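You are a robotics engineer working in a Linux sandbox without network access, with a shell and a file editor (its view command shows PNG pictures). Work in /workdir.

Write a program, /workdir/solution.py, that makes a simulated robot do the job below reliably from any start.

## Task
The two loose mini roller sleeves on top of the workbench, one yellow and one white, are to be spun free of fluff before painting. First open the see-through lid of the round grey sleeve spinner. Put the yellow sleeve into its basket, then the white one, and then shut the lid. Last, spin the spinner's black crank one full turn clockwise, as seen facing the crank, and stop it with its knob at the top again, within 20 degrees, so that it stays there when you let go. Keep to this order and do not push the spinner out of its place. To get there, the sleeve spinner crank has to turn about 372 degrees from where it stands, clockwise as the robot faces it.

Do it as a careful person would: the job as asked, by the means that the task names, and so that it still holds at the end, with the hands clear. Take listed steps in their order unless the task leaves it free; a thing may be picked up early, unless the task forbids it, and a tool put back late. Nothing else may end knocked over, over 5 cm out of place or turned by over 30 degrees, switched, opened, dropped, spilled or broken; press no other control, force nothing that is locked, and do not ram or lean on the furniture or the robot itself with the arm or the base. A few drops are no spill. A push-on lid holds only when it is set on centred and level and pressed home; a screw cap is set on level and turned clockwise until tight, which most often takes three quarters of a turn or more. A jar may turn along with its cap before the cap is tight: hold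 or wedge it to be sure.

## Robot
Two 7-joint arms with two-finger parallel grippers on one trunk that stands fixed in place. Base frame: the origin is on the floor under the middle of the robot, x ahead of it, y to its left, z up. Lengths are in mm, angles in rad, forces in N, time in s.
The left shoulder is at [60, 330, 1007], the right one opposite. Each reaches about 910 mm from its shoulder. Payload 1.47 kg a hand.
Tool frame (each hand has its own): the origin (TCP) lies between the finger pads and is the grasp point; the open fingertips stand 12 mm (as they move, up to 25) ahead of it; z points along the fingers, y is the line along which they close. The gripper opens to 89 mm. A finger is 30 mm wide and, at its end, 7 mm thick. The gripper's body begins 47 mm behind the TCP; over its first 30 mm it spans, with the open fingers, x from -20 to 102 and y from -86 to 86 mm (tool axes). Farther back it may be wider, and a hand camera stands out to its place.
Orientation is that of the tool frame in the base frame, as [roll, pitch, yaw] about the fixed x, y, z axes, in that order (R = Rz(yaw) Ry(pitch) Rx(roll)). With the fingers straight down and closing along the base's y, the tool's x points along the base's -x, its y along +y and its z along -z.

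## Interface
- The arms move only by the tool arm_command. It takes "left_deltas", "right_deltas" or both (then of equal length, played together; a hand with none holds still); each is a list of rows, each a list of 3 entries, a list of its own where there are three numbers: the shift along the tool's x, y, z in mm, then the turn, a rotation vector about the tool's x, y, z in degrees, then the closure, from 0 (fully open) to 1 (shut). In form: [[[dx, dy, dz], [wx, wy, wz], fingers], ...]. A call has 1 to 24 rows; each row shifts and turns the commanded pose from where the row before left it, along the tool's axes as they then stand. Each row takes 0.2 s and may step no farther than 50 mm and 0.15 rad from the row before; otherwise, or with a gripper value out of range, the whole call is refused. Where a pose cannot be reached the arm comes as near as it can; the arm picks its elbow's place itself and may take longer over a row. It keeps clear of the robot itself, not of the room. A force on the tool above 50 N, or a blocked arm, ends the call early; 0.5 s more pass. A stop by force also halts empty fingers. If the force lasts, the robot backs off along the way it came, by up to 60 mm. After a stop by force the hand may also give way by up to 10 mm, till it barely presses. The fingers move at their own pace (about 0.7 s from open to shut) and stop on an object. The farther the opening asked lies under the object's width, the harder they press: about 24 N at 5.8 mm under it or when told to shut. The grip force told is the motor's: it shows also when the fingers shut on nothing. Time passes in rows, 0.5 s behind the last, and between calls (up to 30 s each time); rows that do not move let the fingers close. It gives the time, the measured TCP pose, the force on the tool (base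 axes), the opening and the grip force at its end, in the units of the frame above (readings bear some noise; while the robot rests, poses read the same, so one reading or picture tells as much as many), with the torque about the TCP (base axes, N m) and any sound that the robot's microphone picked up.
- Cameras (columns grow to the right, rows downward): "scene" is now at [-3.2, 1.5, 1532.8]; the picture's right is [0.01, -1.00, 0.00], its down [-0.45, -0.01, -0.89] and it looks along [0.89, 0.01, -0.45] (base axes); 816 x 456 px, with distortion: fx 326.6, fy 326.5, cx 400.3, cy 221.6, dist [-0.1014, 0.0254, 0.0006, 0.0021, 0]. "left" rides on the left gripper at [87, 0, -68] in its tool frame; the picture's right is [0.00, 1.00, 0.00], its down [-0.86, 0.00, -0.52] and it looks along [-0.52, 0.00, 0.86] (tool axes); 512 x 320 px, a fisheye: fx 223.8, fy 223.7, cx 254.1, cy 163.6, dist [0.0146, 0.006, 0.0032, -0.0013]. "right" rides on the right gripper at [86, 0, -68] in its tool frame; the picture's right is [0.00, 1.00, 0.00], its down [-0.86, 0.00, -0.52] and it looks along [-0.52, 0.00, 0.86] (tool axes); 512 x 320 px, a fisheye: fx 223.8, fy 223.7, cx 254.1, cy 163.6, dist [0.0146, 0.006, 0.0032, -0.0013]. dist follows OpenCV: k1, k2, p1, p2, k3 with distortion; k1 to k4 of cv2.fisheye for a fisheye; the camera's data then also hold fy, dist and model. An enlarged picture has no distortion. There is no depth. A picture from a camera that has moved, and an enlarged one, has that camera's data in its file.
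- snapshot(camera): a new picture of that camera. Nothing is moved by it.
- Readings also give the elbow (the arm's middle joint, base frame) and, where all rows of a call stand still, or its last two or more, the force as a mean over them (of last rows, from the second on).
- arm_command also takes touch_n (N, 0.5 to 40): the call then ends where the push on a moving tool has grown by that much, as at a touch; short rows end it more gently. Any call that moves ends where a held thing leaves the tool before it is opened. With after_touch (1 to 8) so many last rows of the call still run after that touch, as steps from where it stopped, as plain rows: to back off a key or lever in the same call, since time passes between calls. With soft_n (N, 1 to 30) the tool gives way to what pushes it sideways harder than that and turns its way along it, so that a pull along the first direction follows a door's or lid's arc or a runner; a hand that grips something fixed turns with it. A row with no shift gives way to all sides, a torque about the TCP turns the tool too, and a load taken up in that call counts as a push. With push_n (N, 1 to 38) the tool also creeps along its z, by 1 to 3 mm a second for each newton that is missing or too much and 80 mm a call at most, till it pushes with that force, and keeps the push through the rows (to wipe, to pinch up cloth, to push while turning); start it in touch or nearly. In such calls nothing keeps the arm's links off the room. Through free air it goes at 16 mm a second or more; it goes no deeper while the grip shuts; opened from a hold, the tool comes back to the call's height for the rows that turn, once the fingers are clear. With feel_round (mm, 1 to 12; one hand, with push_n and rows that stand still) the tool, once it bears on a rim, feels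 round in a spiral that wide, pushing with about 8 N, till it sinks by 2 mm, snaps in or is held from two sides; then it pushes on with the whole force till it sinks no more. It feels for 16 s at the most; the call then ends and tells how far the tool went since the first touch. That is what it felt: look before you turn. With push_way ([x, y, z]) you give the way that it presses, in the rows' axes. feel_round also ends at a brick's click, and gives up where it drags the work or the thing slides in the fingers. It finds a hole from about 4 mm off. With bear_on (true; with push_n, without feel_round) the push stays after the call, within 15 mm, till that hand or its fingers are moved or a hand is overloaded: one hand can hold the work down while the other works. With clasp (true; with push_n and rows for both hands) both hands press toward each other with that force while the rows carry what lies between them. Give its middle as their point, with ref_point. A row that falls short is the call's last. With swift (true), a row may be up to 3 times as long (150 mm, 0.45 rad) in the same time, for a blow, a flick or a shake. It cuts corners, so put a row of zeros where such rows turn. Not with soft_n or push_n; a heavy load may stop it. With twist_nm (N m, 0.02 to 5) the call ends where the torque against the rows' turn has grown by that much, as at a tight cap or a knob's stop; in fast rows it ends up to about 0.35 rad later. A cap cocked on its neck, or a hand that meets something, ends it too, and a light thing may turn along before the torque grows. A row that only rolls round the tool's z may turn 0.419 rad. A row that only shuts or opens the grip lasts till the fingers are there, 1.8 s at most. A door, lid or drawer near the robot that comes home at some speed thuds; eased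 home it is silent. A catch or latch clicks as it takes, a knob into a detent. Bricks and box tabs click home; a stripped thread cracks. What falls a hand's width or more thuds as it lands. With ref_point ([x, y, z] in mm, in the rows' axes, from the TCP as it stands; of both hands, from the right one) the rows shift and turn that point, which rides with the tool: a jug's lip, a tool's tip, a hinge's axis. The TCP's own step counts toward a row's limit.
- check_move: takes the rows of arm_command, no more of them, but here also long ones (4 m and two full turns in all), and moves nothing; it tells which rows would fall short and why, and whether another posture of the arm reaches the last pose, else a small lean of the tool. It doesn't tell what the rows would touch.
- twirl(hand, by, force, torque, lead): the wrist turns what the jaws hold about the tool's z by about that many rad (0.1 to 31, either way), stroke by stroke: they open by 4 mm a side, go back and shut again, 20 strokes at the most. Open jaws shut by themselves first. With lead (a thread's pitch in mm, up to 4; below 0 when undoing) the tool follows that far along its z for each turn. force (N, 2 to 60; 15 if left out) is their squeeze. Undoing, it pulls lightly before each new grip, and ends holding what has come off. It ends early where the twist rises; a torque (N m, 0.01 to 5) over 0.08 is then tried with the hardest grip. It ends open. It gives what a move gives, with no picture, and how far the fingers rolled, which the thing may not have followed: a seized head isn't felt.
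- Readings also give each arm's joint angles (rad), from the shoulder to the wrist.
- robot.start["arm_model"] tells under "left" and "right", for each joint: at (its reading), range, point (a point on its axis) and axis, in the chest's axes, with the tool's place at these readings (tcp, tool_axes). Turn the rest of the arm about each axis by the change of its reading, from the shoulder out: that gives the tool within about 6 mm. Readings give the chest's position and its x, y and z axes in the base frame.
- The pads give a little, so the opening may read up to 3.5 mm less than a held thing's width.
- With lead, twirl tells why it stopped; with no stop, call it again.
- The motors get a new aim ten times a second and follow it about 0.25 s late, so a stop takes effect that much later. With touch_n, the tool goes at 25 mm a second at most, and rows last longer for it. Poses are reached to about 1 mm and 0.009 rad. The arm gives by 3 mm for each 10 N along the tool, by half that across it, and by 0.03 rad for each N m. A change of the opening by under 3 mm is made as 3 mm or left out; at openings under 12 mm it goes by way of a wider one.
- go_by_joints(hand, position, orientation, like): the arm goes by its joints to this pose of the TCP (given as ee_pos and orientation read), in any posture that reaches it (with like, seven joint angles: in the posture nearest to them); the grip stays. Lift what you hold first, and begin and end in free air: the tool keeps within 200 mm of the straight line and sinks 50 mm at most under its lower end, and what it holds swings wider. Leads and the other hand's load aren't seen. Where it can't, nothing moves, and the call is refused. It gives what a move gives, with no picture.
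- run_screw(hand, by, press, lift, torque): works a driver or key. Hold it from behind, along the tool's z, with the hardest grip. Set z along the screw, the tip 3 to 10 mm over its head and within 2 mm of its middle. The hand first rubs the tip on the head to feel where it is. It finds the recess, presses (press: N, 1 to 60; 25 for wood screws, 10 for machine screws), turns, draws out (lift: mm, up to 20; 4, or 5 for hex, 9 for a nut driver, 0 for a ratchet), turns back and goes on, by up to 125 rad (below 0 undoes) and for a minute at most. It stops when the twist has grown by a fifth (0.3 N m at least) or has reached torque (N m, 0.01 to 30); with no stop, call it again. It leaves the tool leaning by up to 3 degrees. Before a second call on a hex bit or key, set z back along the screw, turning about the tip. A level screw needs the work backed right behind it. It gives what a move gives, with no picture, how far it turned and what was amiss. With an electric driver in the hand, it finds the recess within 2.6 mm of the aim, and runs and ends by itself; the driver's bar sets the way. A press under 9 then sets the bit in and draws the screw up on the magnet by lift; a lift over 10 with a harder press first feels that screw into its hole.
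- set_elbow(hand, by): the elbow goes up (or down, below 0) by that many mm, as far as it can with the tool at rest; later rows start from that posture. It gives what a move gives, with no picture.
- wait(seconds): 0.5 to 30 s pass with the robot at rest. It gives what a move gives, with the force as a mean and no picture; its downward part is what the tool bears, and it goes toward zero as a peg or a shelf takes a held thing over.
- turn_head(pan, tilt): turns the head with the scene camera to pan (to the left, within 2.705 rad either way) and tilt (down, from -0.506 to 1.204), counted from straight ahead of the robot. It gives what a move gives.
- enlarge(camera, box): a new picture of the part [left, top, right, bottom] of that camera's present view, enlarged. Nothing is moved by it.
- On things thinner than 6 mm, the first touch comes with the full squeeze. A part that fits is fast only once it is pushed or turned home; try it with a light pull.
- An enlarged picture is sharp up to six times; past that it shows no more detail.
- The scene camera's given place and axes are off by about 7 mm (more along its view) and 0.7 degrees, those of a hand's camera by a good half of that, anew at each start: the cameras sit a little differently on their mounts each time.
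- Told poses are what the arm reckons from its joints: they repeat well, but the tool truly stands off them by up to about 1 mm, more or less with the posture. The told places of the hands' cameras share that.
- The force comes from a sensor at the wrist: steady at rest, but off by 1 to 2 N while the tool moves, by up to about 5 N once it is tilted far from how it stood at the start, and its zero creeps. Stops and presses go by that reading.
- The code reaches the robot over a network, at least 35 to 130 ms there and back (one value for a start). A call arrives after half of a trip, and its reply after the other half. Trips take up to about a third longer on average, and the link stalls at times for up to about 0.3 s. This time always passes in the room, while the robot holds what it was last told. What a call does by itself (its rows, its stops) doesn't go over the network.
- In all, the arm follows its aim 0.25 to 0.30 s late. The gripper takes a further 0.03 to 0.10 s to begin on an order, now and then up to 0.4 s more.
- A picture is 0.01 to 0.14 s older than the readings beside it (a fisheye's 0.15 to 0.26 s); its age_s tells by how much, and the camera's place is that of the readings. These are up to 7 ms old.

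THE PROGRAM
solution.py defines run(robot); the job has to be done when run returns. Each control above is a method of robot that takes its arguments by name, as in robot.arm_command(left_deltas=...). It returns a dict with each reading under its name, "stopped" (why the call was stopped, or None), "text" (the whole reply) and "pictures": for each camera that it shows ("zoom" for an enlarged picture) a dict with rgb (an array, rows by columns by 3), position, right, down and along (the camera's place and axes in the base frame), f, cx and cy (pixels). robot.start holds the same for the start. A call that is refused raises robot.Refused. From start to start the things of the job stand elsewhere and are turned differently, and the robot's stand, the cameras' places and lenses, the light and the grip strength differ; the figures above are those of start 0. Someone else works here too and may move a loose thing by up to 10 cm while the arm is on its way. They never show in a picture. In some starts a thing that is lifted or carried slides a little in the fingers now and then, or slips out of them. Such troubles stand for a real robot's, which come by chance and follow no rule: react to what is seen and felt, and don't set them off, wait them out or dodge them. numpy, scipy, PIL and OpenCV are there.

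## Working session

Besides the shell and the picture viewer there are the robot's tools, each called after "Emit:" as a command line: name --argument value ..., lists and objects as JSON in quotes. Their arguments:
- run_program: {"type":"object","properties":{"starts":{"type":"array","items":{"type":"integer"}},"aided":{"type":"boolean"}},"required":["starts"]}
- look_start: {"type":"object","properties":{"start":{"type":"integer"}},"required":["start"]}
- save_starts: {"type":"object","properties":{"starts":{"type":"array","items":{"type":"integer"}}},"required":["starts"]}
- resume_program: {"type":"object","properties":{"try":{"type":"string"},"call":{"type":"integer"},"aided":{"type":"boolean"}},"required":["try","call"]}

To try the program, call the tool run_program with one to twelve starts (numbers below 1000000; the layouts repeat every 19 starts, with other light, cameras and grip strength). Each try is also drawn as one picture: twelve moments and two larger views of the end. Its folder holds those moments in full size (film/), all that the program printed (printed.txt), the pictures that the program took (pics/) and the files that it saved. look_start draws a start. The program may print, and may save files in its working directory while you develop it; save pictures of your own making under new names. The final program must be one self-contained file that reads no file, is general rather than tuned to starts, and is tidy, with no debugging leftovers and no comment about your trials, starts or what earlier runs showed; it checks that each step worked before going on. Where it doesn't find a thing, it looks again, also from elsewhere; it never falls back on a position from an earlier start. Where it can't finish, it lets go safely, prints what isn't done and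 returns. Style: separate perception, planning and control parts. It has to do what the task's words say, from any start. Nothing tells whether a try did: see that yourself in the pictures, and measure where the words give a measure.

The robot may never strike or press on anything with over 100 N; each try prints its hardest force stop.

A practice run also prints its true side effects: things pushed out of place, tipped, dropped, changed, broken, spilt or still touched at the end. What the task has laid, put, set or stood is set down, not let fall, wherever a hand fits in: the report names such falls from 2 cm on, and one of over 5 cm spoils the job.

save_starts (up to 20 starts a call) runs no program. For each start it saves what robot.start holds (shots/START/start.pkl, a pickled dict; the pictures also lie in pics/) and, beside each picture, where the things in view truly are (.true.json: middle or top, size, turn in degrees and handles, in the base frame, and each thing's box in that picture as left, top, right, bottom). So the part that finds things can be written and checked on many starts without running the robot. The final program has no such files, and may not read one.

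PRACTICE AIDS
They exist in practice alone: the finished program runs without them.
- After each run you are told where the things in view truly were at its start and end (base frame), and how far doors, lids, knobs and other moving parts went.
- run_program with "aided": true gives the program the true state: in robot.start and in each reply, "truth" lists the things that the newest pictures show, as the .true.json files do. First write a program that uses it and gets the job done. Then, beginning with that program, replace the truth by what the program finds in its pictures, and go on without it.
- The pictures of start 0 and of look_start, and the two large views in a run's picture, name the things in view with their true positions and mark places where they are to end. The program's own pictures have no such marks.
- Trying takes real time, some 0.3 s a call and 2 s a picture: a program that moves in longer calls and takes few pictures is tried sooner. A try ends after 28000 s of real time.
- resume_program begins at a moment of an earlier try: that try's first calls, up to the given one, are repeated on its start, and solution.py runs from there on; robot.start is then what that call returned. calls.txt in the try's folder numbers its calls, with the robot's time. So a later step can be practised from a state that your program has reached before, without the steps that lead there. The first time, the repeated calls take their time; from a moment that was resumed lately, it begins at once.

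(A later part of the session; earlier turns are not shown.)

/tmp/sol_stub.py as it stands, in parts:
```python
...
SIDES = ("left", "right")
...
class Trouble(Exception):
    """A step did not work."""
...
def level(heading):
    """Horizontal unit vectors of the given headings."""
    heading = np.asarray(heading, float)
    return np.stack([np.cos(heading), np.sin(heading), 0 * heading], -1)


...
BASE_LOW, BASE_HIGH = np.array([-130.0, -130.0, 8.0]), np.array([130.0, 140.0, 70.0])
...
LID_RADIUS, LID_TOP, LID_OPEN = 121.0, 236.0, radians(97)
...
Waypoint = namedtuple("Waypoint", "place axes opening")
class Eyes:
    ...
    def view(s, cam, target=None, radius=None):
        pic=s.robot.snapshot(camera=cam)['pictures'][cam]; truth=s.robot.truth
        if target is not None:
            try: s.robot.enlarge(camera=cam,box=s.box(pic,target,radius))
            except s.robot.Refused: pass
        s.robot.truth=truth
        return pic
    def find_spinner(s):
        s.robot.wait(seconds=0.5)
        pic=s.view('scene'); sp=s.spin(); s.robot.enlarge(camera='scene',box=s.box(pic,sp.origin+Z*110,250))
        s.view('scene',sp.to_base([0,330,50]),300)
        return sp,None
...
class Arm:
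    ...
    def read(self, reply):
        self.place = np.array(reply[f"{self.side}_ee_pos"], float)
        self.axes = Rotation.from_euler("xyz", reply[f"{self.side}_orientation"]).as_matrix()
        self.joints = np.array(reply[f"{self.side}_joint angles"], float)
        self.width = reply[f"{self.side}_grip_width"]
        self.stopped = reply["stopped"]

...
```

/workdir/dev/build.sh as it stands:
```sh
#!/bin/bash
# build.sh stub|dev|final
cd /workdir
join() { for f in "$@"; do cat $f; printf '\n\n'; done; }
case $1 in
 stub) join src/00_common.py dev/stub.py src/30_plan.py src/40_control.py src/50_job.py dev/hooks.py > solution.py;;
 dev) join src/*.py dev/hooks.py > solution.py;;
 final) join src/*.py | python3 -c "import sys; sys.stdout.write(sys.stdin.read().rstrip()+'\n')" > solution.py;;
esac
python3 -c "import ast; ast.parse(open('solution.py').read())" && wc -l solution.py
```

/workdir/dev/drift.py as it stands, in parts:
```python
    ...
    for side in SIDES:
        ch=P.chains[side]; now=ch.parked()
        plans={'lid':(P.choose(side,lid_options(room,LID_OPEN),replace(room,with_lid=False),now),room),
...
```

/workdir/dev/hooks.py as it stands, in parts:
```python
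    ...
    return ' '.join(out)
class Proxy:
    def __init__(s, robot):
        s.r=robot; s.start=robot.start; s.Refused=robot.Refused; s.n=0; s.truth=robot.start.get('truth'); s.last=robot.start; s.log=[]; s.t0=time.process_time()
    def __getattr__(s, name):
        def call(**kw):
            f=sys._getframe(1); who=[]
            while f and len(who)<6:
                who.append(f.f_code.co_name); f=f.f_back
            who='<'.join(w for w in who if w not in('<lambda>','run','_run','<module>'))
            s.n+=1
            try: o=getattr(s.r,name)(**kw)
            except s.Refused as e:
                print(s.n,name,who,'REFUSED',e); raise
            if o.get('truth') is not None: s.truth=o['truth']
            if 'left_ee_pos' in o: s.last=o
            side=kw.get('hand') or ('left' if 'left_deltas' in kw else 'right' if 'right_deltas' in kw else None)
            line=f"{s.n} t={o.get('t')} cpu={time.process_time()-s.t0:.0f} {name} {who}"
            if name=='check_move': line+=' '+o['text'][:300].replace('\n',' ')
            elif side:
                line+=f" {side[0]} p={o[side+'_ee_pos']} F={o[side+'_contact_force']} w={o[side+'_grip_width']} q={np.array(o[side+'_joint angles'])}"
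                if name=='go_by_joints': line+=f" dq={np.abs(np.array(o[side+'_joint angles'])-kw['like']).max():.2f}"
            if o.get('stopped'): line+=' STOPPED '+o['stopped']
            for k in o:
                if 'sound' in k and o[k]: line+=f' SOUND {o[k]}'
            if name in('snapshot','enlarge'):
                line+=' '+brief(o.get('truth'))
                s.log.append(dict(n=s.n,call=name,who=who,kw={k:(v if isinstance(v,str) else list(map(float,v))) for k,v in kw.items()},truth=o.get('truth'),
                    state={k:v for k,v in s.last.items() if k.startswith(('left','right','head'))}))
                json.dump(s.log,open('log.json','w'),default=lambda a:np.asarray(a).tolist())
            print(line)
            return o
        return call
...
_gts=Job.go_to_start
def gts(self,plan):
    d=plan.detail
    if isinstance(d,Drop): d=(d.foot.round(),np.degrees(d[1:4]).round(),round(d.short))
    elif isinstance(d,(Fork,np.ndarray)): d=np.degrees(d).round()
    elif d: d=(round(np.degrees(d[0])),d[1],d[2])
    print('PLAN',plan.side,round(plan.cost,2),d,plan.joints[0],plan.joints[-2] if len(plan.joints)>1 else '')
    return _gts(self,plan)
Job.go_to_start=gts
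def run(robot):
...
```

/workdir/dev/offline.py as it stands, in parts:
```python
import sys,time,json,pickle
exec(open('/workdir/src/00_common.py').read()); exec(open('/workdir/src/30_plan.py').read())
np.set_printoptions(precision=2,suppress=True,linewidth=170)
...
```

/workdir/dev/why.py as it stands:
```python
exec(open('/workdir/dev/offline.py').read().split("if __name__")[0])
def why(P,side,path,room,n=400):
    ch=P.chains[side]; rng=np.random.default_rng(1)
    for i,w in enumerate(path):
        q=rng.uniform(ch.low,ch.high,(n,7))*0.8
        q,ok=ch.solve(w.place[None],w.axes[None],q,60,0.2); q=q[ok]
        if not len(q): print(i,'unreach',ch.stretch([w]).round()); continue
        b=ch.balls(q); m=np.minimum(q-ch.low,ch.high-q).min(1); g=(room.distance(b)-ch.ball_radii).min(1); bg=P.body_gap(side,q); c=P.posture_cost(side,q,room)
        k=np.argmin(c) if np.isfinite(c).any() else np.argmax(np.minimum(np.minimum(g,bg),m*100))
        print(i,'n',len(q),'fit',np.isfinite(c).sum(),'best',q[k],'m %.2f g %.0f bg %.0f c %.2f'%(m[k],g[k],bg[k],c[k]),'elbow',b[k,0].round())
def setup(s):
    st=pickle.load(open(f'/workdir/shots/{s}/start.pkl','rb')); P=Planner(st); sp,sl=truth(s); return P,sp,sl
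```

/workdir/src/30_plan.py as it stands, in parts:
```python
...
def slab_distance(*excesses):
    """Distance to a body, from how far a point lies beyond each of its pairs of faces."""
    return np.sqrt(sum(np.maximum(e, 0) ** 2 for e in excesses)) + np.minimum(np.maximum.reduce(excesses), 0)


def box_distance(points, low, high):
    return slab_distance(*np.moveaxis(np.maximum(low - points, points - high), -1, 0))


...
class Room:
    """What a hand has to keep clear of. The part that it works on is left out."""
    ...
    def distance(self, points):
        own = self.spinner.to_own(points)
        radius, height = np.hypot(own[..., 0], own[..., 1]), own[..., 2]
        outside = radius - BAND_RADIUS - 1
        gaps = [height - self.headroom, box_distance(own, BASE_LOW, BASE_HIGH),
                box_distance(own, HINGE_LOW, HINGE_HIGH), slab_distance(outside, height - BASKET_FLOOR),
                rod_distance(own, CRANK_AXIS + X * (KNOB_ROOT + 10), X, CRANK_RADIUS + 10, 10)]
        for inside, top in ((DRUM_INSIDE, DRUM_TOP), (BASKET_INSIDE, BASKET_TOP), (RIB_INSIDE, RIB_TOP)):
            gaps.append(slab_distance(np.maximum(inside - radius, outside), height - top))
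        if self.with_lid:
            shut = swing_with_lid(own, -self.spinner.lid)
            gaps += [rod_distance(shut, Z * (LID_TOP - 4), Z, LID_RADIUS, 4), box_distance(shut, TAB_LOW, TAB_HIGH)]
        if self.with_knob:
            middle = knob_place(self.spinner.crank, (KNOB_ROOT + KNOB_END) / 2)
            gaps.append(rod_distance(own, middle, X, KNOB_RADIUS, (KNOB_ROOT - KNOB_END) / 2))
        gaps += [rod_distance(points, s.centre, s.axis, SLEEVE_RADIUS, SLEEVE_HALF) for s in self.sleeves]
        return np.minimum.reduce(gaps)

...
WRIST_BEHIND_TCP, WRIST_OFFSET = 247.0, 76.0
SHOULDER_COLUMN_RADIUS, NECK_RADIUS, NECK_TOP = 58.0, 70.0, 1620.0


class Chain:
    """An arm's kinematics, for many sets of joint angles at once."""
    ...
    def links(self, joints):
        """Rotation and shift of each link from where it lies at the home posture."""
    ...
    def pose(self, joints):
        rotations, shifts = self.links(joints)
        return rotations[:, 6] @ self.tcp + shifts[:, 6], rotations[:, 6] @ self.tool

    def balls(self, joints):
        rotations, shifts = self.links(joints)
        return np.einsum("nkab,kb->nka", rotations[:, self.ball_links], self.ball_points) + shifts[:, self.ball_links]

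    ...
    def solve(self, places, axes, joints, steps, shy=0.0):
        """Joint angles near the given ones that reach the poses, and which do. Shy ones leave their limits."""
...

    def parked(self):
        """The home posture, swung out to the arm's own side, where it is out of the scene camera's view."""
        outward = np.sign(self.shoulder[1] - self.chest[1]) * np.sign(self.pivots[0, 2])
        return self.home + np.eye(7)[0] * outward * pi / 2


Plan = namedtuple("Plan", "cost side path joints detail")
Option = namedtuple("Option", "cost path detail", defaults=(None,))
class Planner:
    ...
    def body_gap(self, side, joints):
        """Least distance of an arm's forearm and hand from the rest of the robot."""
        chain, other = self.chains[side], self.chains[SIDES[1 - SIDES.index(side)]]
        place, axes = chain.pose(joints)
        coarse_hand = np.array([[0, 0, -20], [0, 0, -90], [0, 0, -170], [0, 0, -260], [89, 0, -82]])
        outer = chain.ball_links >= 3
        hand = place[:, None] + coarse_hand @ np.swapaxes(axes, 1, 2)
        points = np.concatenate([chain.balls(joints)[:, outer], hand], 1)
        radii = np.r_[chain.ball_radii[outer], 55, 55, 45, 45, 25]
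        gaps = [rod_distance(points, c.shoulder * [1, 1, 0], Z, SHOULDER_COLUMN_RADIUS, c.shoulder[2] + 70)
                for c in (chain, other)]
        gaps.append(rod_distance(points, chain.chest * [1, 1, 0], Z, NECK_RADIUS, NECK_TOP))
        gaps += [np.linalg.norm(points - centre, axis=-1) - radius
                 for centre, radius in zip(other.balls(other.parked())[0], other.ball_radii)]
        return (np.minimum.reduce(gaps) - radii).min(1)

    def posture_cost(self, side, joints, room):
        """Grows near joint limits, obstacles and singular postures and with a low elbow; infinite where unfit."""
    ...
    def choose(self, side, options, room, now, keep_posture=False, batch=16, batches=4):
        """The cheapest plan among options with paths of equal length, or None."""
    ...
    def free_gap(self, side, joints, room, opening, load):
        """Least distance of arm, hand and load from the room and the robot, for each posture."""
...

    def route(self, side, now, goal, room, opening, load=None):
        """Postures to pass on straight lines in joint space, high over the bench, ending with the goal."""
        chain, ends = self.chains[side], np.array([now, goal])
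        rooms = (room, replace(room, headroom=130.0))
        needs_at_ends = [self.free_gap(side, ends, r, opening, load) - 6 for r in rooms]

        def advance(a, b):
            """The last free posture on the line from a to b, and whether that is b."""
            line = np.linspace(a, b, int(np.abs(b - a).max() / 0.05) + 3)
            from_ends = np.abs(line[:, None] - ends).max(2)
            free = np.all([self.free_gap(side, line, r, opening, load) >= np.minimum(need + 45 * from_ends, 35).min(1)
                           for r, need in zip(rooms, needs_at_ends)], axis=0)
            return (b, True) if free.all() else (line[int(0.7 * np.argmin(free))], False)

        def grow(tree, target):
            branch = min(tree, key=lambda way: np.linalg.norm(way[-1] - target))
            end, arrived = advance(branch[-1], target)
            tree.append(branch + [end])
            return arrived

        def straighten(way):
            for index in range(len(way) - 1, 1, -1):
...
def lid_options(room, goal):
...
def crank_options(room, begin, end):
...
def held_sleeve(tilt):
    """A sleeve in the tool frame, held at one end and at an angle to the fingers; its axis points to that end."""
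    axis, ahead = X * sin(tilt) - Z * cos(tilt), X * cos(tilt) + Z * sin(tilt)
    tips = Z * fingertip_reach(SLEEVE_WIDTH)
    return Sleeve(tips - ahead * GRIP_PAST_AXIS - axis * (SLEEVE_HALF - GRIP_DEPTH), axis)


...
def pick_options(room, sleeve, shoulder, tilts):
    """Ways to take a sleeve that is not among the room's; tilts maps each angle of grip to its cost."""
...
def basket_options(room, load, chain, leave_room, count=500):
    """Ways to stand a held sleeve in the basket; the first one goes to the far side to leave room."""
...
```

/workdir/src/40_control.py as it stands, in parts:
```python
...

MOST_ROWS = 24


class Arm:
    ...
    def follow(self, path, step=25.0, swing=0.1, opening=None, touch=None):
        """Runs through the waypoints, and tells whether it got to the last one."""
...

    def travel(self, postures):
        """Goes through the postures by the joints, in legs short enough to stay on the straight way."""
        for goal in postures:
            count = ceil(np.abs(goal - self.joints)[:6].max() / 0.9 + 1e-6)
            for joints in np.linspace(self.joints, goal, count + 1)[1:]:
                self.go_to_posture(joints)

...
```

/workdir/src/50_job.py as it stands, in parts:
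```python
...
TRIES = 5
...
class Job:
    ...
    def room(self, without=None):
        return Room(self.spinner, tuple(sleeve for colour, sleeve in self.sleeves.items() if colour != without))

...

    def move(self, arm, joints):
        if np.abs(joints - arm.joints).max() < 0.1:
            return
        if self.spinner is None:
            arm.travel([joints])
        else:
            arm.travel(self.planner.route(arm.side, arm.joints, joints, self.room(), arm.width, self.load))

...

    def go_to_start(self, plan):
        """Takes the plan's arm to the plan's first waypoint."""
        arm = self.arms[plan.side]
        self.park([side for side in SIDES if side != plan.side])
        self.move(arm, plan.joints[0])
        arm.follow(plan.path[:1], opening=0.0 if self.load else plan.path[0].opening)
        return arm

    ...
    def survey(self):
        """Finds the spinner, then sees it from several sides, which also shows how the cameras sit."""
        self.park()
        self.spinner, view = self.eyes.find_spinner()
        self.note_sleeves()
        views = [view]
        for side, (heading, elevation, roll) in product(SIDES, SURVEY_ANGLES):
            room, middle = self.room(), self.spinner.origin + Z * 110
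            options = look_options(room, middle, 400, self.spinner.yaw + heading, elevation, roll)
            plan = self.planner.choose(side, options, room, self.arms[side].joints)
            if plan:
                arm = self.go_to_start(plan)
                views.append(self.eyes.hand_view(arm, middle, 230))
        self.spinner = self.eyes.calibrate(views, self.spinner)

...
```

```bash
cd /workdir && python3 - <<'E'
s=open('src/30_plan.py').read()
s=s.replace("""SHOULDER_COLUMN_RADIUS, NECK_RADIUS, NECK_TOP = 58.0, 70.0, 1620.0
""","""SHOULDER_COLUMN_RADIUS, NECK_RADIUS, NECK_TOP = 58.0, 70.0, 1620.0
HOUSING_OFFSET, HOUSING_RADIUS = 65.0, 72.0
PARKED = np.array([0.35, -1.0, -0.55, 1.45, -0.5, 2.4, -1.2])  # out to the side, clear of the scene camera's view
""")
s=s.replace('''    def parked(self):
        """The home posture, swung out to the arm's own side, where it is out of the scene camera's view."""
        outward = np.sign(self.shoulder[1] - self.chest[1]) * np.sign(self.pivots[0, 2])
        return self.home + np.eye(7)[0] * outward * pi / 2
''','''    def housing(self, joints):
        """Where the motor that stands out of the shoulder is."""
        return self.shoulder + self.links(joints)[0][:, 0] @ self.pivots[1] * HOUSING_OFFSET * self.pivots[0, 2]
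''')
s=s.replace('''        gaps += [np.linalg.norm(points - centre, axis=-1) - radius
                 for centre, radius in zip(other.balls(other.parked())[0], other.ball_radii)]
''','''        balls = [*zip(other.balls(PARKED)[0], other.ball_radii), (other.housing(PARKED), HOUSING_RADIUS),
                 (chain.housing(joints)[:, None], HOUSING_RADIUS)]
        gaps += [np.linalg.norm(points - centre, axis=-1) - radius for centre, radius in balls]
''')
open('src/30_plan.py','w').write(s)
for f in ('dev/offline.py','dev/drift.py'):
    s=open(f).read().replace('ch.parked()','PARKED'); open(f,'w').write(s)
E
cat > /tmp/a.py <<'E'
exec(open('/workdir/dev/why.py').read())
P,sp,sl=setup(0)
for s in SIDES:
    ch=P.chains[s]; p,a=ch.pose(PARKED); print(p[0].round(),a[0].T.round(2).tolist(),ch.balls(PARKED)[0,:2].round().tolist(),ch.housing(PARKED))
E
python3 /tmp/a.py; python3 dev/offline.py 13 18 0 2
```

```text
[  73.  576. 1268.] [[0.69, -0.7, 0.19], [-0.71, -0.71, -0.01], [0.14, -0.12, -0.98]] [[-140.0, 432.0, 1203.0], [-31.0, 576.0, 1504.0]] [[  37.61  268.94 1007.  ]]
[  73. -576. 1268.] [[0.69, 0.7, 0.19], [0.71, -0.71, 0.01], [0.14, 0.12, -0.98]] [[-140.0, -432.0, 1203.0], [-31.0, -576.0, 1504.0]] [[  37.61 -268.94 1007.  ]]
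== 13 [ 346.78 -559.07  880.  ]
left lid None 0.0
left crank -12 360 (np.float64(2.83), array([ 34., -42.,  30.]), array([0.69, 0.24, 0.7 , 1.96, 0.67, 0.04, 1.96]), array([ 0.14,  0.71,  1.32,  1.83, -1.29,  0.28, -1.99])) 0.4
left crank -12 180 (np.float64(2.63), array([ 26., -42.,  30.]), array([ 0.28,  0.45,  1.18,  2.09,  0.35, -0.27,  2.07]), array([ 1.36,  0.53, -0.27,  2.03, -0.71, -0.66,  0.54])) 0.3
left crank 180 360 (np.float64(2.28), array([ 34., -42.,  30.]), array([ 0.19,  0.94,  1.24,  1.84, -1.89,  0.3 ,  1.04]), array([ 0.12,  0.76,  1.37,  1.82, -1.36,  0.33, -1.96])) 0.4
right lid (np.float64(0.65), array([20., 20.]), array([-0.02, -0.56,  0.59,  2.65, -1.28,  1.46,  0.57]), array([ 0.  , -1.26, -0.32,  1.99, -0.77,  1.16,  0.39])) 0.2
   route 2 0.2
right crank -12 360 None 0.5
right crank -12 180 None 0.4
right crank 180 360 None 0.4
== 18 [594.07 381.78 880.  ]
left lid (np.float64(1.42), array([65.,  8.]), array([-1.74, -0.59,  0.49,  2.69,  1.74,  1.8 , -0.58]), array([-2.08, -1.39,  0.62,  1.17,  1.05,  1.24,  0.31])) 0.2
   route 3 0.3
left crank -12 360 None 0.8
left crank -12 180 (np.float64(1.11), array([ 34., -12.,  30.]), array([ 0.55, -0.21,  0.45,  2.37,  2.16, -1.2 ,  1.75]), array([ 0.55,  0.05,  0.53,  2.55,  1.95, -1.13, -0.61])) 0.3
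left crank 180 360 (np.float64(0.54), array([26., 12., 30.]), array([ 0.87, -0.03,  0.07,  2.41, -1.  ,  1.48,  2.44]), array([ 0.98, -0.2 , -0.  ,  2.29, -0.98,  1.66, -0.4 ])) 0.3
right lid None 0.0
right crank -12 360 (np.float64(1.4), array([26., 12., 30.]), array([ 1.94,  0.24, -1.13,  2.24, -0.62, -0.42, -2.12]), array([-0.03,  0.31,  1.27,  2.2 ,  0.82, -0.47,  1.68])) 0.7
right crank -12 180 (np.float64(0.48), array([ 26., -12.,  30.]), array([ 0.69,  0.13,  0.49,  2.  , -1.64,  0.56, -0.94]), array([ 0.42,  0.36,  0.79,  2.07, -2.02,  0.74,  2.17])) 0.3
right crank 180 360 (np.float64(1.09), array([34.,  0., 30.]), array([ 0.76,  0.43,  0.59,  2.02,  1.19, -0.61, -1.02]), array([ 0.56,  0.38,  0.88,  1.71,  1.75, -0.68,  0.91])) 0.3
== 0 [ 640. -100.  880.]
left lid None 0.0
left crank -12 360 (np.float64(2.74), array([ 34., -42.,  30.]), array([ 0.42, -0.5 ,  0.54,  2.62,  1.  ,  0.  ,  2.12]), array([ 0.61, -0.44,  0.17,  2.67, -0.2 , -0.07, -2.35])) 0.7
left crank -12 180 (np.float64(1.8), array([34.,  0., 30.]), array([ 0.95,  0.35,  0.51,  1.74,  1.91, -1.27,  1.63]), array([ 0.9 ,  0.54,  0.58,  1.89,  1.7 , -1.26, -0.88])) 0.5
left crank 180 360 (np.float64(0.95), array([26.,  0., 30.]), array([ 1.33,  0.09, -0.07,  2.3 , -1.45,  1.03,  2.28]), array([ 1.35, -0.1 , -0.07,  2.22, -1.31,  1.11, -0.62])) 0.3
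right lid (np.float64(0.41), array([8., 8.]), array([ 1.47,  0.2 , -0.52,  1.98, -1.77,  1.13,  0.65]), array([ 1.08, -0.71, -0.57,  1.99, -1.41,  0.63,  1.15])) 0.2
   route 2 0.4
right crank -12 360 (np.float64(2.37), array([26., 12., 42.]), array([ 0.03, -1.09,  1.01,  2.91,  0.74,  0.1 , -2.42]), array([ 0.32, -0.56,  0.86,  2.65,  1.91, -0.52,  1.31])) 0.9
right crank -12 180 (np.float64(0.69), array([26.,  0., 30.]), array([ 0.88, -0.62,  0.16,  2.69, -1.28,  0.85, -0.97]), array([ 1.  , -0.41,  0.04,  2.8 , -1.61,  0.87,  2.28])) 0.3
right crank 180 360 (np.float64(1.41), array([34., 12., 30.]), array([ 1.53, -0.17, -0.28,  2.78,  1.44, -0.85, -0.65]), array([ 1.5 , -0.38, -0.23,  2.5 ,  1.84, -0.93,  1.34])) 0.4
== 2 [ 690. -150.  880.]
left lid None 0.0
left crank -12 360 (np.float64(2.84), array([ 34., -33.,  30.]), array([ 1.84,  0.01, -0.71,  2.05,  1.93, -0.48,  1.19]), array([ 2.79,  0.42, -1.88,  2.37,  0.64, -0.01, -2.76])) 0.7
left crank -12 180 (np.float64(1.08), array([ 34., -12.,  30.]), array([ 0.7 ,  0.39,  0.7 ,  1.72,  1.77, -1.09,  1.48]), array([ 0.77,  0.55,  0.63,  1.87,  1.53, -1.08, -1.01])) 0.3
left crank 180 360 (np.float64(0.44), array([26.,  0., 30.]), array([ 0.78,  0.29,  0.45,  2.06, -1.54,  1.1 ,  2.22]), array([ 0.76,  0.12,  0.46,  2.  , -1.36,  1.09, -0.66])) 0.3
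right lid (np.float64(0.5), array([8., 8.]), array([ 1.57,  0.21, -0.8 ,  2.  , -1.86,  0.96,  0.72]), array([ 1.  , -0.57, -0.73,  1.89, -1.24,  0.39,  1.  ])) 0.2
   route 3 0.5
right crank -12 360 (np.float64(1.76), array([34., 12., 30.]), array([ 0.18, -0.79,  0.33,  2.84, -0.33,  0.12, -2.19]), array([ 0.57, -0.45,  0.3 ,  2.47,  2.12, -0.51,  0.93])) 0.8
right crank -12 180 (np.float64(0.45), array([ 26., -12.,  30.]), array([ 0.74, -0.48,  0.18,  2.58, -1.28,  0.93, -0.91]), array([ 0.79, -0.28,  0.12,  2.69, -1.55,  0.91,  2.3 ])) 0.3
right crank 180 360 (np.float64(0.97), array([34.,  0., 30.]), array([ 0.54, -0.06,  0.54,  2.66,  1.52, -0.8 , -0.66]), array([ 0.44, -0.28,  0.55,  2.36,  2.06, -0.74,  1.23])) 0.3
```

```bash
cd /workdir && python3 - <<'E'
s=open('src/30_plan.py').read()
s=s.replace('''    def route(self, side, now, goal, room, opening, load=None):
        """Postures to pass on straight lines in joint space, high over the bench, ending with the goal."""
        chain, ends = self.chains[side], np.array([now, goal])
        rooms = (room, replace(room, headroom=130.0))
        needs_at_ends = [self.free_gap(side, ends, r, opening, load) - 6 for r in rooms]

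        def advance(a, b):
            """The last free posture on the line from a to b, and whether that is b."""
            line = np.linspace(a, b, int(np.abs(b - a).max() / 0.05) + 3)
            from_ends = np.abs(line[:, None] - ends).max(2)
            free = np.all([self.free_gap(side, line, r, opening, load) >= np.minimum(need + 45 * from_ends, 35).min(1)
                           for r, need in zip(rooms, needs_at_ends)], axis=0)
            return (b, True) if free.all() else (line[int(0.7 * np.argmin(free))], False)
''','''    def leeway(self, side, joints, room, opening, load):
        """The gap that is left, high over the bench, if a move by the joints strays as far as it may."""
        strayed = self.chains[side].pose(joints)[0][:, None] + STRAYS
        lofty = self.free_gap(side, joints, replace(room, headroom=HEADROOM), opening, load)
        return np.minimum(lofty, room.distance(strayed).min(1))

    def lobby(self, side, joints, room, opening, load):
        """A posture with leeway, which the arm comes to when its tool withdraws along a straight line."""
        chain = self.chains[side]
        place, axes = chain.pose(joints)
        ways = np.array([Z] + [level(heading) * cos(rise) + Z * sin(rise)
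                               for heading, rise in product(np.arange(12) * pi / 6, (0.2, 0.6, 1.1))])
        joints = np.tile(joints, (len(ways), 1))
        first_gap = self.free_gap(side, joints[:1], room, opening, load)[0]
        best = (np.inf, joints[0])
        for distance in range(0, 450, 20):
            joints, fit = chain.solve(place + ways * distance, axes, joints, 6)
            fit &= self.free_gap(side, joints, room, opening, load) > min(first_gap - 6 + distance / 12, SAFE_GAP)
            if not fit.any():
                break
            ways, joints = ways[fit], joints[fit]
            cost = (distance / 250 + np.minimum(self.posture_cost(side, joints, room), 10) / 3
                    + np.maximum(SAFE_GAP + 10 - self.leeway(side, joints, room, opening, load), 0) / 12)
            best = min(best, (cost.min(), joints[cost.argmin()]), key=lambda pair: pair[0])
        return best[1]

    def route(self, side, now, goal, room, opening, load):
        """Postures with leeway to pass on straight lines in joint space, ending with the goal."""
        chain, ends = self.chains[side], np.array([now, goal])
        need_at_ends = self.leeway(side, ends, room, opening, load) - 8

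        def advance(a, b):
            """The last free posture on the line from a to b, and whether that is b."""
            line = np.linspace(a, b, int(np.abs(b - a).max() / 0.05) + 3)
            need = np.minimum(need_at_ends + 45 * np.abs(line[:, None] - ends).max(2), SAFE_GAP).min(1)
            free = self.leeway(side, line, room, opening, load) >= need
            return (b, True) if free.all() else (line[int(0.7 * np.argmin(free))], False)
''')
s=s.replace('''Plan = namedtuple("Plan",''','''SAFE_GAP, HEADROOM = 35.0, 130.0
STRAYS = np.concatenate([level(np.arange(count) * 2 * pi / count) * radius - Z * 50
                         for count, radius in ((1, 0), (7, 60), (13, 115), (19, 170))])
Plan = namedtuple("Plan",''')
open('src/30_plan.py','w').write(s)

s=open('src/40_control.py').read()
i=s.index('    def travel(')
s=s[:i]+'''    def glide(self, postures):
        """Takes the tool along straight lines through its poses at the postures."""
        poses = zip(*self.chain.pose(postures))
        self.follow([Waypoint(*pose, self.opening) for pose in poses], 30, 0.12, self.opening)
        self.check_unhindered()

    def travel(self, postures):
        """Goes through the postures by the joints, in short legs, and tells whether the arm kept to them."""
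        for goal in postures:
            count = ceil((np.abs(goal - self.joints) / LONGEST_LEG).max() + 1e-6)
            for joints in np.linspace(self.joints, goal, count + 1)[1:]:
                self.go_to_posture(joints)
                if np.abs(self.joints - joints).max() > 0.7:
                    return False
        return True

    def go_to_posture(self, joints):
        place, axes = (part[0] for part in self.chain.pose(joints))
        try:
            self.read(self.robot.go_by_joints(hand=self.side, position=place.tolist(), like=joints.tolist(),
                                              orientation=Rotation.from_matrix(axes).as_euler("xyz").tolist()))
            self.check_unhindered()
        except self.robot.Refused:
            self.glide(np.linspace(self.joints, joints, 5)[1:])

    def check_unhindered(self):
        if self.stopped:
            raise Trouble(f"the {self.side} arm was stopped on its way: {self.stopped}")
'''
s=s.replace("MOST_ROWS = 24\n","MOST_ROWS = 24\nLONGEST_LEG = np.array([0.55, 0.55, 0.65, 0.65, 0.8, 0.8, 1.1])\n")
open('src/40_control.py','w').write(s)

s=open('src/50_job.py').read()
i=s.index('    def move('); j=s.index('    def go_to_start')
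s=s[:i]+'''    def move(self, arm, goal):
        """Withdraws along a straight line, crosses over by the joints, and comes in along a straight line."""
        if np.abs(goal - arm.joints).max() < 0.2:
            return
        setting = (self.room(), arm.width, self.load)
        way_out, way_in = (self.planner.lobby(arm.side, joints, *setting) for joints in (arm.joints, goal))
        if np.abs(way_out - arm.joints).max() > 0.01:
            arm.glide(way_out)
        if not any(arm.travel(self.planner.route(arm.side, arm.joints, way_in, *setting)) for _ in range(TRIES)):
            raise Trouble(f"the {arm.side} arm does not keep to its way")
        if np.abs(way_in - goal).max() > 0.01:
            arm.glide(goal)

    def park(self, sides=SIDES):
        for side in sides:
            self.move(self.arms[side], PARKED)

'''+s[j:]
s=s.replace('''        self.park()
        self.spinner, view = self.eyes.find_spinner()''','''        for arm in self.arms.values():
            arm.travel([PARKED])
        self.spinner, view = self.eyes.find_spinner()''')
open('src/50_job.py','w').write(s)

s=open('dev/hooks.py').read()
s=s.replace("    return _gts(self,plan)\n","""    a=_gts(self,plan)
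    print('ARRIVED dq=%.2f balls=%.0f'%(np.abs(a.joints-plan.joints[0]).max(),np.linalg.norm(a.chain.balls(a.joints)-a.chain.balls(plan.joints[0]),axis=2).max()))
    return a
""")
s=s.replace("            print(line)\n","            LOG.write(line+'\\n'); LOG.flush()\n            if 'STOPPED' in line and 'as much as was asked' not in line or 'SOUND' in line: _print(line[:260])\n")
s=s.replace("class Proxy:","""import builtins
LOG=open('log.txt','w'); _print=builtins.print
def print(*a):
    t=' '.join(map(str,a)); LOG.write(t+'\\n'); LOG.flush()
    if t.startswith(('Done','Not done','NOTE')) or 'REFUSED' in t: _print(t[:300])
class Proxy:""")
open('dev/hooks.py','w').write(s)
E
cat > /tmp/a.py <<'E'
exec(open('/workdir/dev/why.py').read())
for s in map(int,sys.argv[1:]):
    P,sp,sl=setup(s); room=Room(sp,tuple(sl)); ropen=Room(replace(sp,lid=LID_OPEN),tuple(sl))
    for side in SIDES:
        ch=P.chains[side]; now=PARKED
        ld=held_sleeve(radians(35))
        plans={'lid':(P.choose(side,lid_options(room,LID_OPEN),replace(room,with_lid=False),now),room),
          'shut':(P.choose(side,lid_options(ropen,0),replace(ropen,with_lid=False),now),ropen),
          'down':(P.choose(side,crank_options(room,radians(-12),pi),room,now),room),
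          'up':(P.choose(side,crank_options(Room(replace(sp,crank=pi)),pi,2*pi),Room(replace(sp,crank=pi)),now),Room(replace(sp,crank=pi))),
          'basket':(P.choose(side,basket_options(ropen,ld,ch,True),ropen,now),ropen),
          'pick':(P.choose(side,pick_options(replace(ropen,sleeves=(sl[1],)),sl[0],ch.shoulder,{radians(35):0}),replace(ropen,sleeves=(sl[1],)),now),ropen)}
        for k,(p,r) in plans.items():
            if not p: continue
            l=ld if k=='basket' else None
            t=time.time(); a=P.lobby(side,now,r,60,l); b=P.lobby(side,p.joints[0],r,60,l); t1=time.time()-t
            t=time.time()
            try: way=P.route(side,a,b,r,60,l)
            except Trouble: way=[]
            print(s,side,k,round(p.cost,2),'out',(ch.pose(a)[0]-ch.pose(now)[0])[0].round(),'in',(ch.pose(b)[0]-ch.pose(p.joints[0])[0])[0].round(),'leeway',P.leeway(side,np.array([a,b]),r,60,l).round(),len(way),np.abs(np.diff([a,*way],axis=0)).max(1).sum().round(1) if way else 'FAIL','t %.1f %.1f'%(t1,time.time()-t))
E
python3 /tmp/a.py 0 14 13 18
```

```text
0 left down 1.8 out [114. -66.  90.] in [ 41.  71. 160.] leeway [46. 58.] 1 3.7 t 0.3 0.0
0 left up 0.94 out [114. -66.  90.] in [118. -68. 267.] leeway [46. 49.] 1 2.5 t 0.3 0.0
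0 left basket 0.64 out [114. -66.  90.] in [39. 68. 16.] leeway [46. 48.] 1 1.6 t 0.3 0.0
0 left pick 0.39 out [114. -66.  90.] in [-0. -0. 40.] leeway [46. 53.] 1 1.7 t 0.3 0.0
0 right lid 0.41 out [114.  66.  90.] in [  0.   0. 100.] leeway [46. 45.] 1 1.5 t 0.3 0.0
0 right shut 0.38 out [114.  66.  90.] in [45.  0. 89.] leeway [46. 46.] 2 2.0 t 0.3 0.1
0 right down 0.69 out [114.  66.  90.] in [ 82.   0. 160.] leeway [46. 45.] 1 1.6 t 0.3 0.0
0 right up 1.41 out [114.  66.  90.] in [ -0.  -0. 260.] leeway [46. 53.] 1 3.6 t 0.3 0.0
0 right basket 0.86 out [114.  66.  90.] in [-49.  85.  20.] leeway [46. 49.] 2 2.3 t 0.3 0.1
0 right pick 1.43 out [114.  66.  90.] in [-50.  -0.  34.] leeway [46. 47.] 2 1.7 t 0.3 0.3
14 left down 1.72 out [114. -66.  90.] in [ 41.  71. 160.] leeway [46. 58.] 1 3.6 t 0.3 0.0
14 left up 0.76 out [114. -66.  90.] in [  68. -118.  267.] leeway [46. 49.] 1 2.5 t 0.3 0.0
14 left basket 0.81 out [114. -66.  90.] in [39. 68. 16.] leeway [46. 50.] 1 1.5 t 0.3 0.0
14 left pick 0.32 out [114. -66.  90.] in [  -0. -118.  232.] leeway [46. 48.] 1 1.8 t 0.3 0.0
14 right lid 0.42 out [114.  66.  90.] in [  0.   0. 100.] leeway [46. 45.] 1 1.5 t 0.3 0.0
14 right shut 0.38 out [114.  66.  90.] in [ 47.  27. 107.] leeway [46. 47.] 2 2.0 t 0.3 0.2
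14 right down 0.77 out [114.  66.  90.] in [ 41.  71. 160.] leeway [46. 45.] 1 1.1 t 0.3 0.0
14 right up 1.21 out [114.  66.  90.] in [118. -68. 267.] leeway [46. 56.] 1 3.6 t 0.3 0.0
14 right basket 0.71 out [114.  66.  90.] in [-0. 98. 20.] leeway [46. 45.] 2 2.3 t 0.3 0.1
14 right pick 0.27 out [114.  66.  90.] in [25. 43. 34.] leeway [46. 47.] 2 1.7 t 0.3 0.2
13 left down 2.6 out [114. -66.  90.] in [ 58. 100.  79.] leeway [46. 53.] 2 3.7 t 0.3 0.1
13 left up 2.31 out [114. -66.  90.] in [ -0.  91. 178.] leeway [46. 50.] 3 2.7 t 0.3 0.1
13 right lid 0.65 out [114.  66.  90.] in [ 54.  -0. 107.] leeway [46. 51.] 1 1.4 t 0.3 0.0
13 right shut 0.57 out [  0. 182. 124.] in [ 71. -41. 160.] leeway [44. 45.] 2 1.5 t 0.3 0.1
13 right basket 0.58 out [  0. 182. 124.] in [71. 41. 56.] leeway [44. 46.] 2 1.6 t 0.3 0.1
13 right pick 0.36 out [  0. 182. 124.] in [  -0. -136.  267.] leeway [44. 45.] 2 2.6 t 0.3 0.1
18 left lid 1.42 out [114. -66.  90.] in [ 47.  27. 107.] leeway [46. 46.] 1 2.2 t 0.3 0.0
18 left shut 1.93 out [114. -66.  90.] in [-39.  23.  89.] leeway [46. 45.] 1 2.1 t 0.3 0.0
18 left down 1.11 out [114. -66.  90.] in [ 41.  71. 160.] leeway [46. 53.] 1 3.7 t 0.3 0.0
18 left up 0.54 out [114. -66.  90.] in [-41. -71. 160.] leeway [46. 47.] 2 3.5 t 0.3 0.1
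18 left basket 0.49 out [114. -66.  90.] in [-49.  85.  20.] leeway [46. 54.] 1 1.3 t 0.3 0.0
18 left pick 0.33 out [114. -66.  90.] in [204. 118.  48.] leeway [46. 45.] 1 1.9 t 0.3 0.0
18 right down 0.47 out [114.  66.  90.] in [  0. -99.  68.] leeway [46. 48.] 1 2.0 t 0.3 0.0
18 right up 0.99 out [114.  66.  90.] in [   0. -182.  124.] leeway [46. 45.] 1 2.2 t 0.3 0.0
```

```bash
cd /workdir && python3 - <<'E'
s=open('src/30_plan.py').read()
s=s.replace("""        gaps = [height - self.headroom, box_distance(own, BASE_LOW, BASE_HIGH),
""","""        gaps = [height, slab_distance(height - self.headroom, BASE_LOW[0] - 100 - own[..., 0]),
                box_distance(own, BASE_LOW, BASE_HIGH),
""")
open('src/30_plan.py','w').write(s)
E
python3 /tmp/a.py 0 13 18 | cut -c1-150; dev/build.sh stub
```

```text
0 left down 1.8 out [0. 0. 0.] in [ 41.  71. 160.] leeway [131.  58.] 1 3.7 t 0.3 0.0
0 left up 0.94 out [0. 0. 0.] in [  0. 215. 147.] leeway [131.  55.] 1 2.8 t 0.2 0.0
0 left basket 0.64 out [0. 0. 0.] in [39. 68. 16.] leeway [131.  48.] 1 1.6 t 0.3 0.0
0 left pick 0.39 out [0. 0. 0.] in [-0. -0. 40.] leeway [131.  53.] 1 1.8 t 0.3 0.0
0 right lid 0.41 out [0. 0. 0.] in [  0.   0. 100.] leeway [131.  45.] 1 1.6 t 0.3 0.0
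0 right shut 0.38 out [0. 0. 0.] in [ -0.  -0. 100.] leeway [131.  56.] 2 2.1 t 0.3 0.1
0 right down 0.69 out [0. 0. 0.] in [ 82.   0. 160.] leeway [131.  45.] 1 1.6 t 0.3 0.0
0 right up 1.41 out [0. 0. 0.] in [ -74. -129.  102.] leeway [131.  46.] 3 3.7 t 0.3 0.1
0 right basket 0.86 out [0. 0. 0.] in [-49.  85.  20.] leeway [131.  49.] 2 2.7 t 0.3 0.3
0 right pick 1.43 out [0. 0. 0.] in [-18.  -0.  36.] leeway [131.  49.] 3 2.5 t 0.3 0.4
13 left down 2.6 out [0. 0. 0.] in [ 58. 100.  79.] leeway [131.  55.] 3 3.7 t 0.3 0.5
13 left up 2.31 out [0. 0. 0.] in [ -0. 137.  28.] leeway [131.  46.] 3 4.0 t 0.3 2.5
13 right lid 0.66 out [0. 0. 0.] in [  0.  -0. 100.] leeway [101.  44.] 1 1.5 t 0.3 0.0
13 right shut 0.57 out [-137.    0.   28.] in [ 0. -0. 80.] leeway [51. 57.] 2 2.0 t 0.3 0.1
13 right basket 0.55 out [-137.    0.   28.] in [85. 49. 20.] leeway [51. 54.] 3 2.7 t 0.3 0.3
13 right pick 0.36 out [-137.    0.   28.] in [50. -0. 34.] leeway [51. 47.] 3 3.0 t 0.3 0.6
18 left lid 1.42 out [0. 0. 0.] in [  0.   0. 120.] leeway [131.  64.] 1 2.3 t 0.3 0.0
18 left shut 1.93 out [0. 0. 0.] in [-39.  23.  89.] leeway [131.  45.] 1 2.2 t 0.3 0.0
18 left down 1.11 out [0. 0. 0.] in [ 41.  71. 160.] leeway [131.  53.] 1 3.6 t 0.3 0.0
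18 left up 0.54 out [0. 0. 0.] in [  -0. -157.   32.] leeway [131.  49.] 2 3.6 t 0.3 0.3
18 left basket 0.49 out [0. 0. 0.] in [-49.  85.  20.] leeway [131.  54.] 1 1.3 t 0.4 0.0
18 left pick 0.33 out [0. 0. 0.] in [ 0.  0. 40.] leeway [131.  53.] 1 2.0 t 0.4 0.0
18 right down 0.47 out [0. 0. 0.] in [  0. -99.  68.] leeway [131.  49.] 1 2.0 t 0.3 0.0
18 right up 1.01 out [0. 0. 0.] in [   0. -157.   32.] leeway [131.  44.] 1 2.8 t 0.3 0.0
1217 solution.py
```

Emit:
run_program --starts '[4,5,6,8,13]' --aided true

```text
start 4: the program ran to its end; ended at 340 s after 242 calls; force stops 0; side effects: none; picture: runs/015_start4/film.png
truly, at the start (base frame, mm): sleeve spinner lid middle [640.0, -39.0, 1112.0], turned to -0.0 degrees (shut 0.0, open 100.0); new mini sleeve middle [534.0, 398.0, 930.0], turned 107.0 degrees; new mini sleeve middle [648.0, 239.0, 930.0], turned 4.0 degrees; sleeve spinner crank middle [481.0, -22.0, 993.0], turned to 168.0 degrees (shut 0.0, open 360.0)
truly, at the end (base frame, mm): sleeve spinner lid middle [640.0, -39.0, 1112.0], turned to -0.0 degrees (shut 0.0, open 100.0); new mini sleeve middle [669.0, -39.0, 1027.0], turned 120.0 degrees; new mini sleeve middle [608.0, -58.0, 1027.0], turned 26.0 degrees; sleeve spinner crank middle [481.0, -28.0, 993.0], turned to 537.2 degrees (shut 0.0, open 360.0)
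truly, parts that move: sleeve spinner lid turns from 0 (shut) to 100 (open) degrees: -0 at the start, -0 to 96.8 on the way, -0 at the end; sleeve spinner crank turns from 0 (shut) to 360 (open) degrees: 168 at the start, 167.8 to 537.2 on the way, 537.2 at the end; sleeve spinner basket turns from 0 (shut) to 360 (open) degrees: 1008 at the start, 1007 to 3223.4 on the way, 3223.4 at the end; sleeve spinner basket turns from 0 (shut) to 360 (open) degrees: 1008 at the start, 1006.7 to 2131.4 on the way, 2131.4 at the end; batten frame left screw turns from 0 (shut) to 1440 (open) degrees: -0 at the start, -0 to -0 on the way, -0 at the end; batten frame left screw shank slides from 0 (shut) to 12 (open) mm: 0 at the start, 0 to 0 on the way, 0 at the end; batten frame right screw turns from 0 (shut) to 1440 (open) degrees: -0 at the start, -0 to -0 on the way, -0 at the end; batten frame right screw shank slides from 0 (shut) to 12 (open) mm: 0 at the start, 0 to 0 on the way, 0 at the end
61 go_by_joints go_to_posture<travel<<genexpr><move<go_to_start<gts REFUSED it found no way there; nothing moved
Done: both sleeves are in the spinner, its lid is shut and its crank has gone round once.

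start 5: the program ran to its end; ended at 318 s after 240 calls; force stops 0; side effects: none; picture: runs/015_start5/film.png
truly, at the start (base frame, mm): sleeve spinner lid middle [640.0, -139.0, 1112.0], turned to -0.0 degrees (shut 0.0, open 100.0); new mini sleeve middle [521.0, 205.0, 930.0], turned -97.0 degrees; new mini sleeve middle [727.0, 88.0, 930.0], turned -14.0 degrees; sleeve spinner crank middle [481.0, -122.0, 993.0], turned to 168.0 degrees (shut 0.0, open 360.0); sleeve spinner basket middle [640.0, -150.0, 1014.0], turned to 1008.0 degrees (shut 0.0, open 360.0)
truly, at the end (base frame, mm): sleeve spinner lid middle [640.0, -139.0, 1112.0], turned to -0.0 degrees (shut 0.0, open 100.0); new mini sleeve middle [651.0, -124.0, 1027.0], turned -79.0 degrees; new mini sleeve middle [614.0, -151.0, 1027.0], turned 20.0 degrees; sleeve spinner crank middle [481.0, -127.0, 993.0], turned to 535.6 degrees (shut 0.0, open 360.0)
truly, parts that move: sleeve spinner lid turns from 0 (shut) to 100 (open) degrees: -0 at the start, -0 to 96.1 on the way, -0 at the end; sleeve spinner crank turns from 0 (shut) to 360 (open) degrees: 168 at the start, 167.6 to 535.6 on the way, 535.6 at the end; sleeve spinner basket turns from 0 (shut) to 360 (open) degrees: 1008 at the start, 1005.6 to 3213.9 on the way, 3213.9 at the end; sleeve spinner basket turns from 0 (shut) to 360 (open) degrees: 1008 at the start, 1005.6 to 1008 on the way, 1005.6 at the end; batten frame left screw turns from 0 (shut) to 1440 (open) degrees: -0 at the start, -0 to -0 on the way, -0 at the end; batten frame left screw shank slides from 0 (shut) to 12 (open) mm: 0 at the start, 0 to 0 on the way, 0 at the end; heat gun switch slides from 0 (shut) to 14 (open)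 mm: 0 at the start, 0 to 0 on the way, 0 at the end; batten frame right screw turns from 0 (shut) to 1440 (open) degrees: -0 at the start, -0 to -0 on the way, -0 at the end
Done: both sleeves are in the spinner, its lid is shut and its crank has gone round once.

start 6: the program ran to its end; ended at 325 s after 235 calls; force stops 0; side effects: none; picture: runs/015_start6/film.png
truly, at the start (base frame, mm): sleeve spinner lid middle [640.0, -89.0, 1112.0], turned to -0.0 degrees (shut 0.0, open 100.0); new mini sleeve middle [774.0, 181.0, 930.0], turned 173.0 degrees; new mini sleeve middle [638.0, 235.0, 930.0], turned 123.0 degrees; sleeve spinner crank middle [481.0, -72.0, 993.0], turned to 168.0 degrees (shut 0.0, open 360.0); sleeve spinner basket middle [640.0, -100.0, 1014.0], turned to 1008.0 degrees (shut 0.0, open 360.0)
truly, at the end (base frame, mm): sleeve spinner lid middle [640.0, -89.0, 1112.0], turned to -0.0 degrees (shut 0.0, open 100.0); new mini sleeve middle [672.0, -99.0, 1027.0], turned -171.0 degrees; new mini sleeve middle [622.0, -95.0, 1027.0], turned 127.0 degrees; sleeve spinner crank middle [481.0, -76.0, 993.0], turned to 534.4 degrees (shut 0.0, open 360.0)
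truly, parts that move: sleeve spinner lid turns from 0 (shut) to 100 (open) degrees: -0 at the start, -0 to 95.9 on the way, -0 at the end; sleeve spinner crank turns from 0 (shut) to 360 (open) degrees: 168 at the start, 167.9 to 534.4 on the way, 534.4 at the end; sleeve spinner basket turns from 0 (shut) to 360 (open) degrees: 1008 at the start, 1007.4 to 3206.3 on the way, 3206.3 at the end; sleeve spinner basket turns from 0 (shut) to 360 (open) degrees: 1008 at the start, 1007.4 to 1008 on the way, 1007.4 at the end; batten frame left screw turns from 0 (shut) to 1440 (open) degrees: -0 at the start, -0 to -0 on the way, -0 at the end; heat gun switch slides from 0 (shut) to 14 (open) mm: 0 at the start, 0 to 0 on the way, 0 at the end; batten frame right screw turns from 0 (shut) to 1440 (open) degrees: -0 at the start, -0 to -0 on the way, -0 at the end; cordless driver direction switch slides from 0 (shut) to 14 (open) mm: 0 at the start, 0 to 0 on the way, 0 at the end
Done: both sleeves are in the spinner, its lid is shut and its crank has gone round once.

start 8: the program ran to its end; ended at 349 s after 247 calls; force stops 0; side effects: none; picture: runs/015_start8/film.png
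truly, at the start (base frame, mm): sleeve spinner lid middle [690.0, -89.0, 1112.0], turned to -0.0 degrees (shut 0.0, open 100.0); new mini sleeve middle [553.0, 260.0, 930.0], turned 106.0 degrees; new mini sleeve middle [705.0, 86.0, 930.0], turned -65.0 degrees; sleeve spinner crank middle [531.0, -72.0, 993.0], turned to 168.0 degrees (shut 0.0, open 360.0)
truly, at the end (base frame, mm): sleeve spinner lid middle [690.0, -89.0, 1112.0], turned to -0.0 degrees (shut 0.0, open 100.0); new mini sleeve middle [703.0, -78.0, 1027.0], turned 104.0 degrees; new mini sleeve middle [663.0, -103.0, 1027.0], turned -2.0 degrees; sleeve spinner crank middle [531.0, -77.0, 993.0], turned to 535.2 degrees (shut 0.0, open 360.0)
truly, parts that move: sleeve spinner lid turns from 0 (shut) to 100 (open) degrees: -0 at the start, -0 to 96.4 on the way, -0 at the end; sleeve spinner crank turns from 0 (shut) to 360 (open) degrees: 168 at the start, 167.8 to 535.2 on the way, 535.2 at the end; sleeve spinner basket turns from 0 (shut) to 360 (open) degrees: 1008 at the start, 1007 to 3211.4 on the way, 3211.4 at the end; sleeve spinner basket turns from 0 (shut) to 360 (open) degrees: 1008 at the start, 1007.2 to 1008 on the way, 1007.2 at the end; batten frame left screw turns from 0 (shut) to 1440 (open) degrees: -0 at the start, -0 to -0 on the way, -0 at the end; batten frame left screw shank slides from 0 (shut) to 12 (open) mm: 0 at the start, 0 to 0 on the way, 0 at the end; batten frame right screw turns from 0 (shut) to 1440 (open) degrees: -0 at the start, -0 to -0 on the way, -0 at the end; batten frame right screw shank slides from 0 (shut) to 12 (open) mm: 0 at the start, 0 to 0 on the way, 0 at the end
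57 go_by_joints go_to_posture<travel<<genexpr><move<go_to_start<gts REFUSED it found no way there; nothing moved
Done: both sleeves are in the spinner, its lid is shut and its crank has gone round once.

start 13: the program ran to its end; ended at 530 s after 383 calls; force stops 0; side effects: none; picture: runs/015_start13/film.png
truly, at the start (base frame, mm): sleeve spinner lid middle [354.0, -551.0, 1112.0], turned to -0.0 degrees (shut 0.0, open 100.0); new mini sleeve middle [657.0, -402.0, 930.0], turned 135.0 degrees; sleeve spinner basket top [346.0, -559.0, 977.0], turned 63.0 degrees; new mini sleeve middle [385.0, -281.0, 930.0], turned -93.0 degrees; sleeve spinner crank middle [254.0, -427.0, 993.0], turned to 168.0 degrees (shut 0.0, open 360.0); sleeve spinner basket middle [346.0, -559.0, 1014.0], turned to 1008.0 degrees (shut 0.0, open 360.0); sleeve spinner middle [350.0, -555.0, 994.0], turned 135.0 degrees
truly, at the end (base frame, mm): sleeve spinner lid middle [354.0, -551.0, 1112.0], turned to -0.0 degrees (shut 0.0, open 100.0); new mini sleeve middle [365.0, -575.0, 1027.0], turned 100.0 degrees; new mini sleeve middle [325.0, -544.0, 1027.0], turned -138.0 degrees; sleeve spinner crank middle [254.0, -427.0, 993.0], turned to 167.9 degrees (shut 0.0, open 360.0); sleeve spinner basket middle [346.0, -559.0, 1014.0], turned to 1007.4 degrees (shut 0.0, open 360.0); sleeve spinner middle [350.0, -555.0, 994.0], turned 135.0 degrees
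truly, parts that move: sleeve spinner lid turns from 0 (shut) to 100 (open) degrees: -0 at the start, -0 to 96.2 on the way, -0 at the end; sleeve spinner crank turns from 0 (shut) to 360 (open) degrees: 168 at the start, 167.9 to 168 on the way, 167.9 at the end; sleeve spinner basket turns from 0 (shut) to 360 (open) degrees: 1008 at the start, 1007.6 to 1008 on the way, 1007.6 at the end; sleeve spinner basket turns from 0 (shut) to 360 (open) degrees: 1008 at the start, 1007.4 to 1008 on the way, 1007.4 at the end; heat gun switch slides from 0 (shut) to 14 (open) mm: 0 at the start, 0 to 0 on the way, 0 at the end; cordless driver direction switch slides from 0 (shut) to 14 (open) mm: 0 at the start, 0 to 0 on the way, 0 at the end; batten frame left screw turns from 0 (shut) to 1440 (open) degrees: -0 at the start, -0 to -0 on the way, -0 at the end; batten frame left screw shank slides from 0 (shut) to 12 (open) mm: 0 at the start, 0 to 0 on the way, 0 at the end
12 go_by_joints go_to_posture<travel<<genexpr><move<go_to_start<gts REFUSED it found no way there; nothing moved
150 go_by_joints go_to_posture<travel<<genexpr><move<go_to_start<gts REFUSED it found no way there; nothing moved
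Not done: turning the crank. Reason: the crank does not stay at the top.
```

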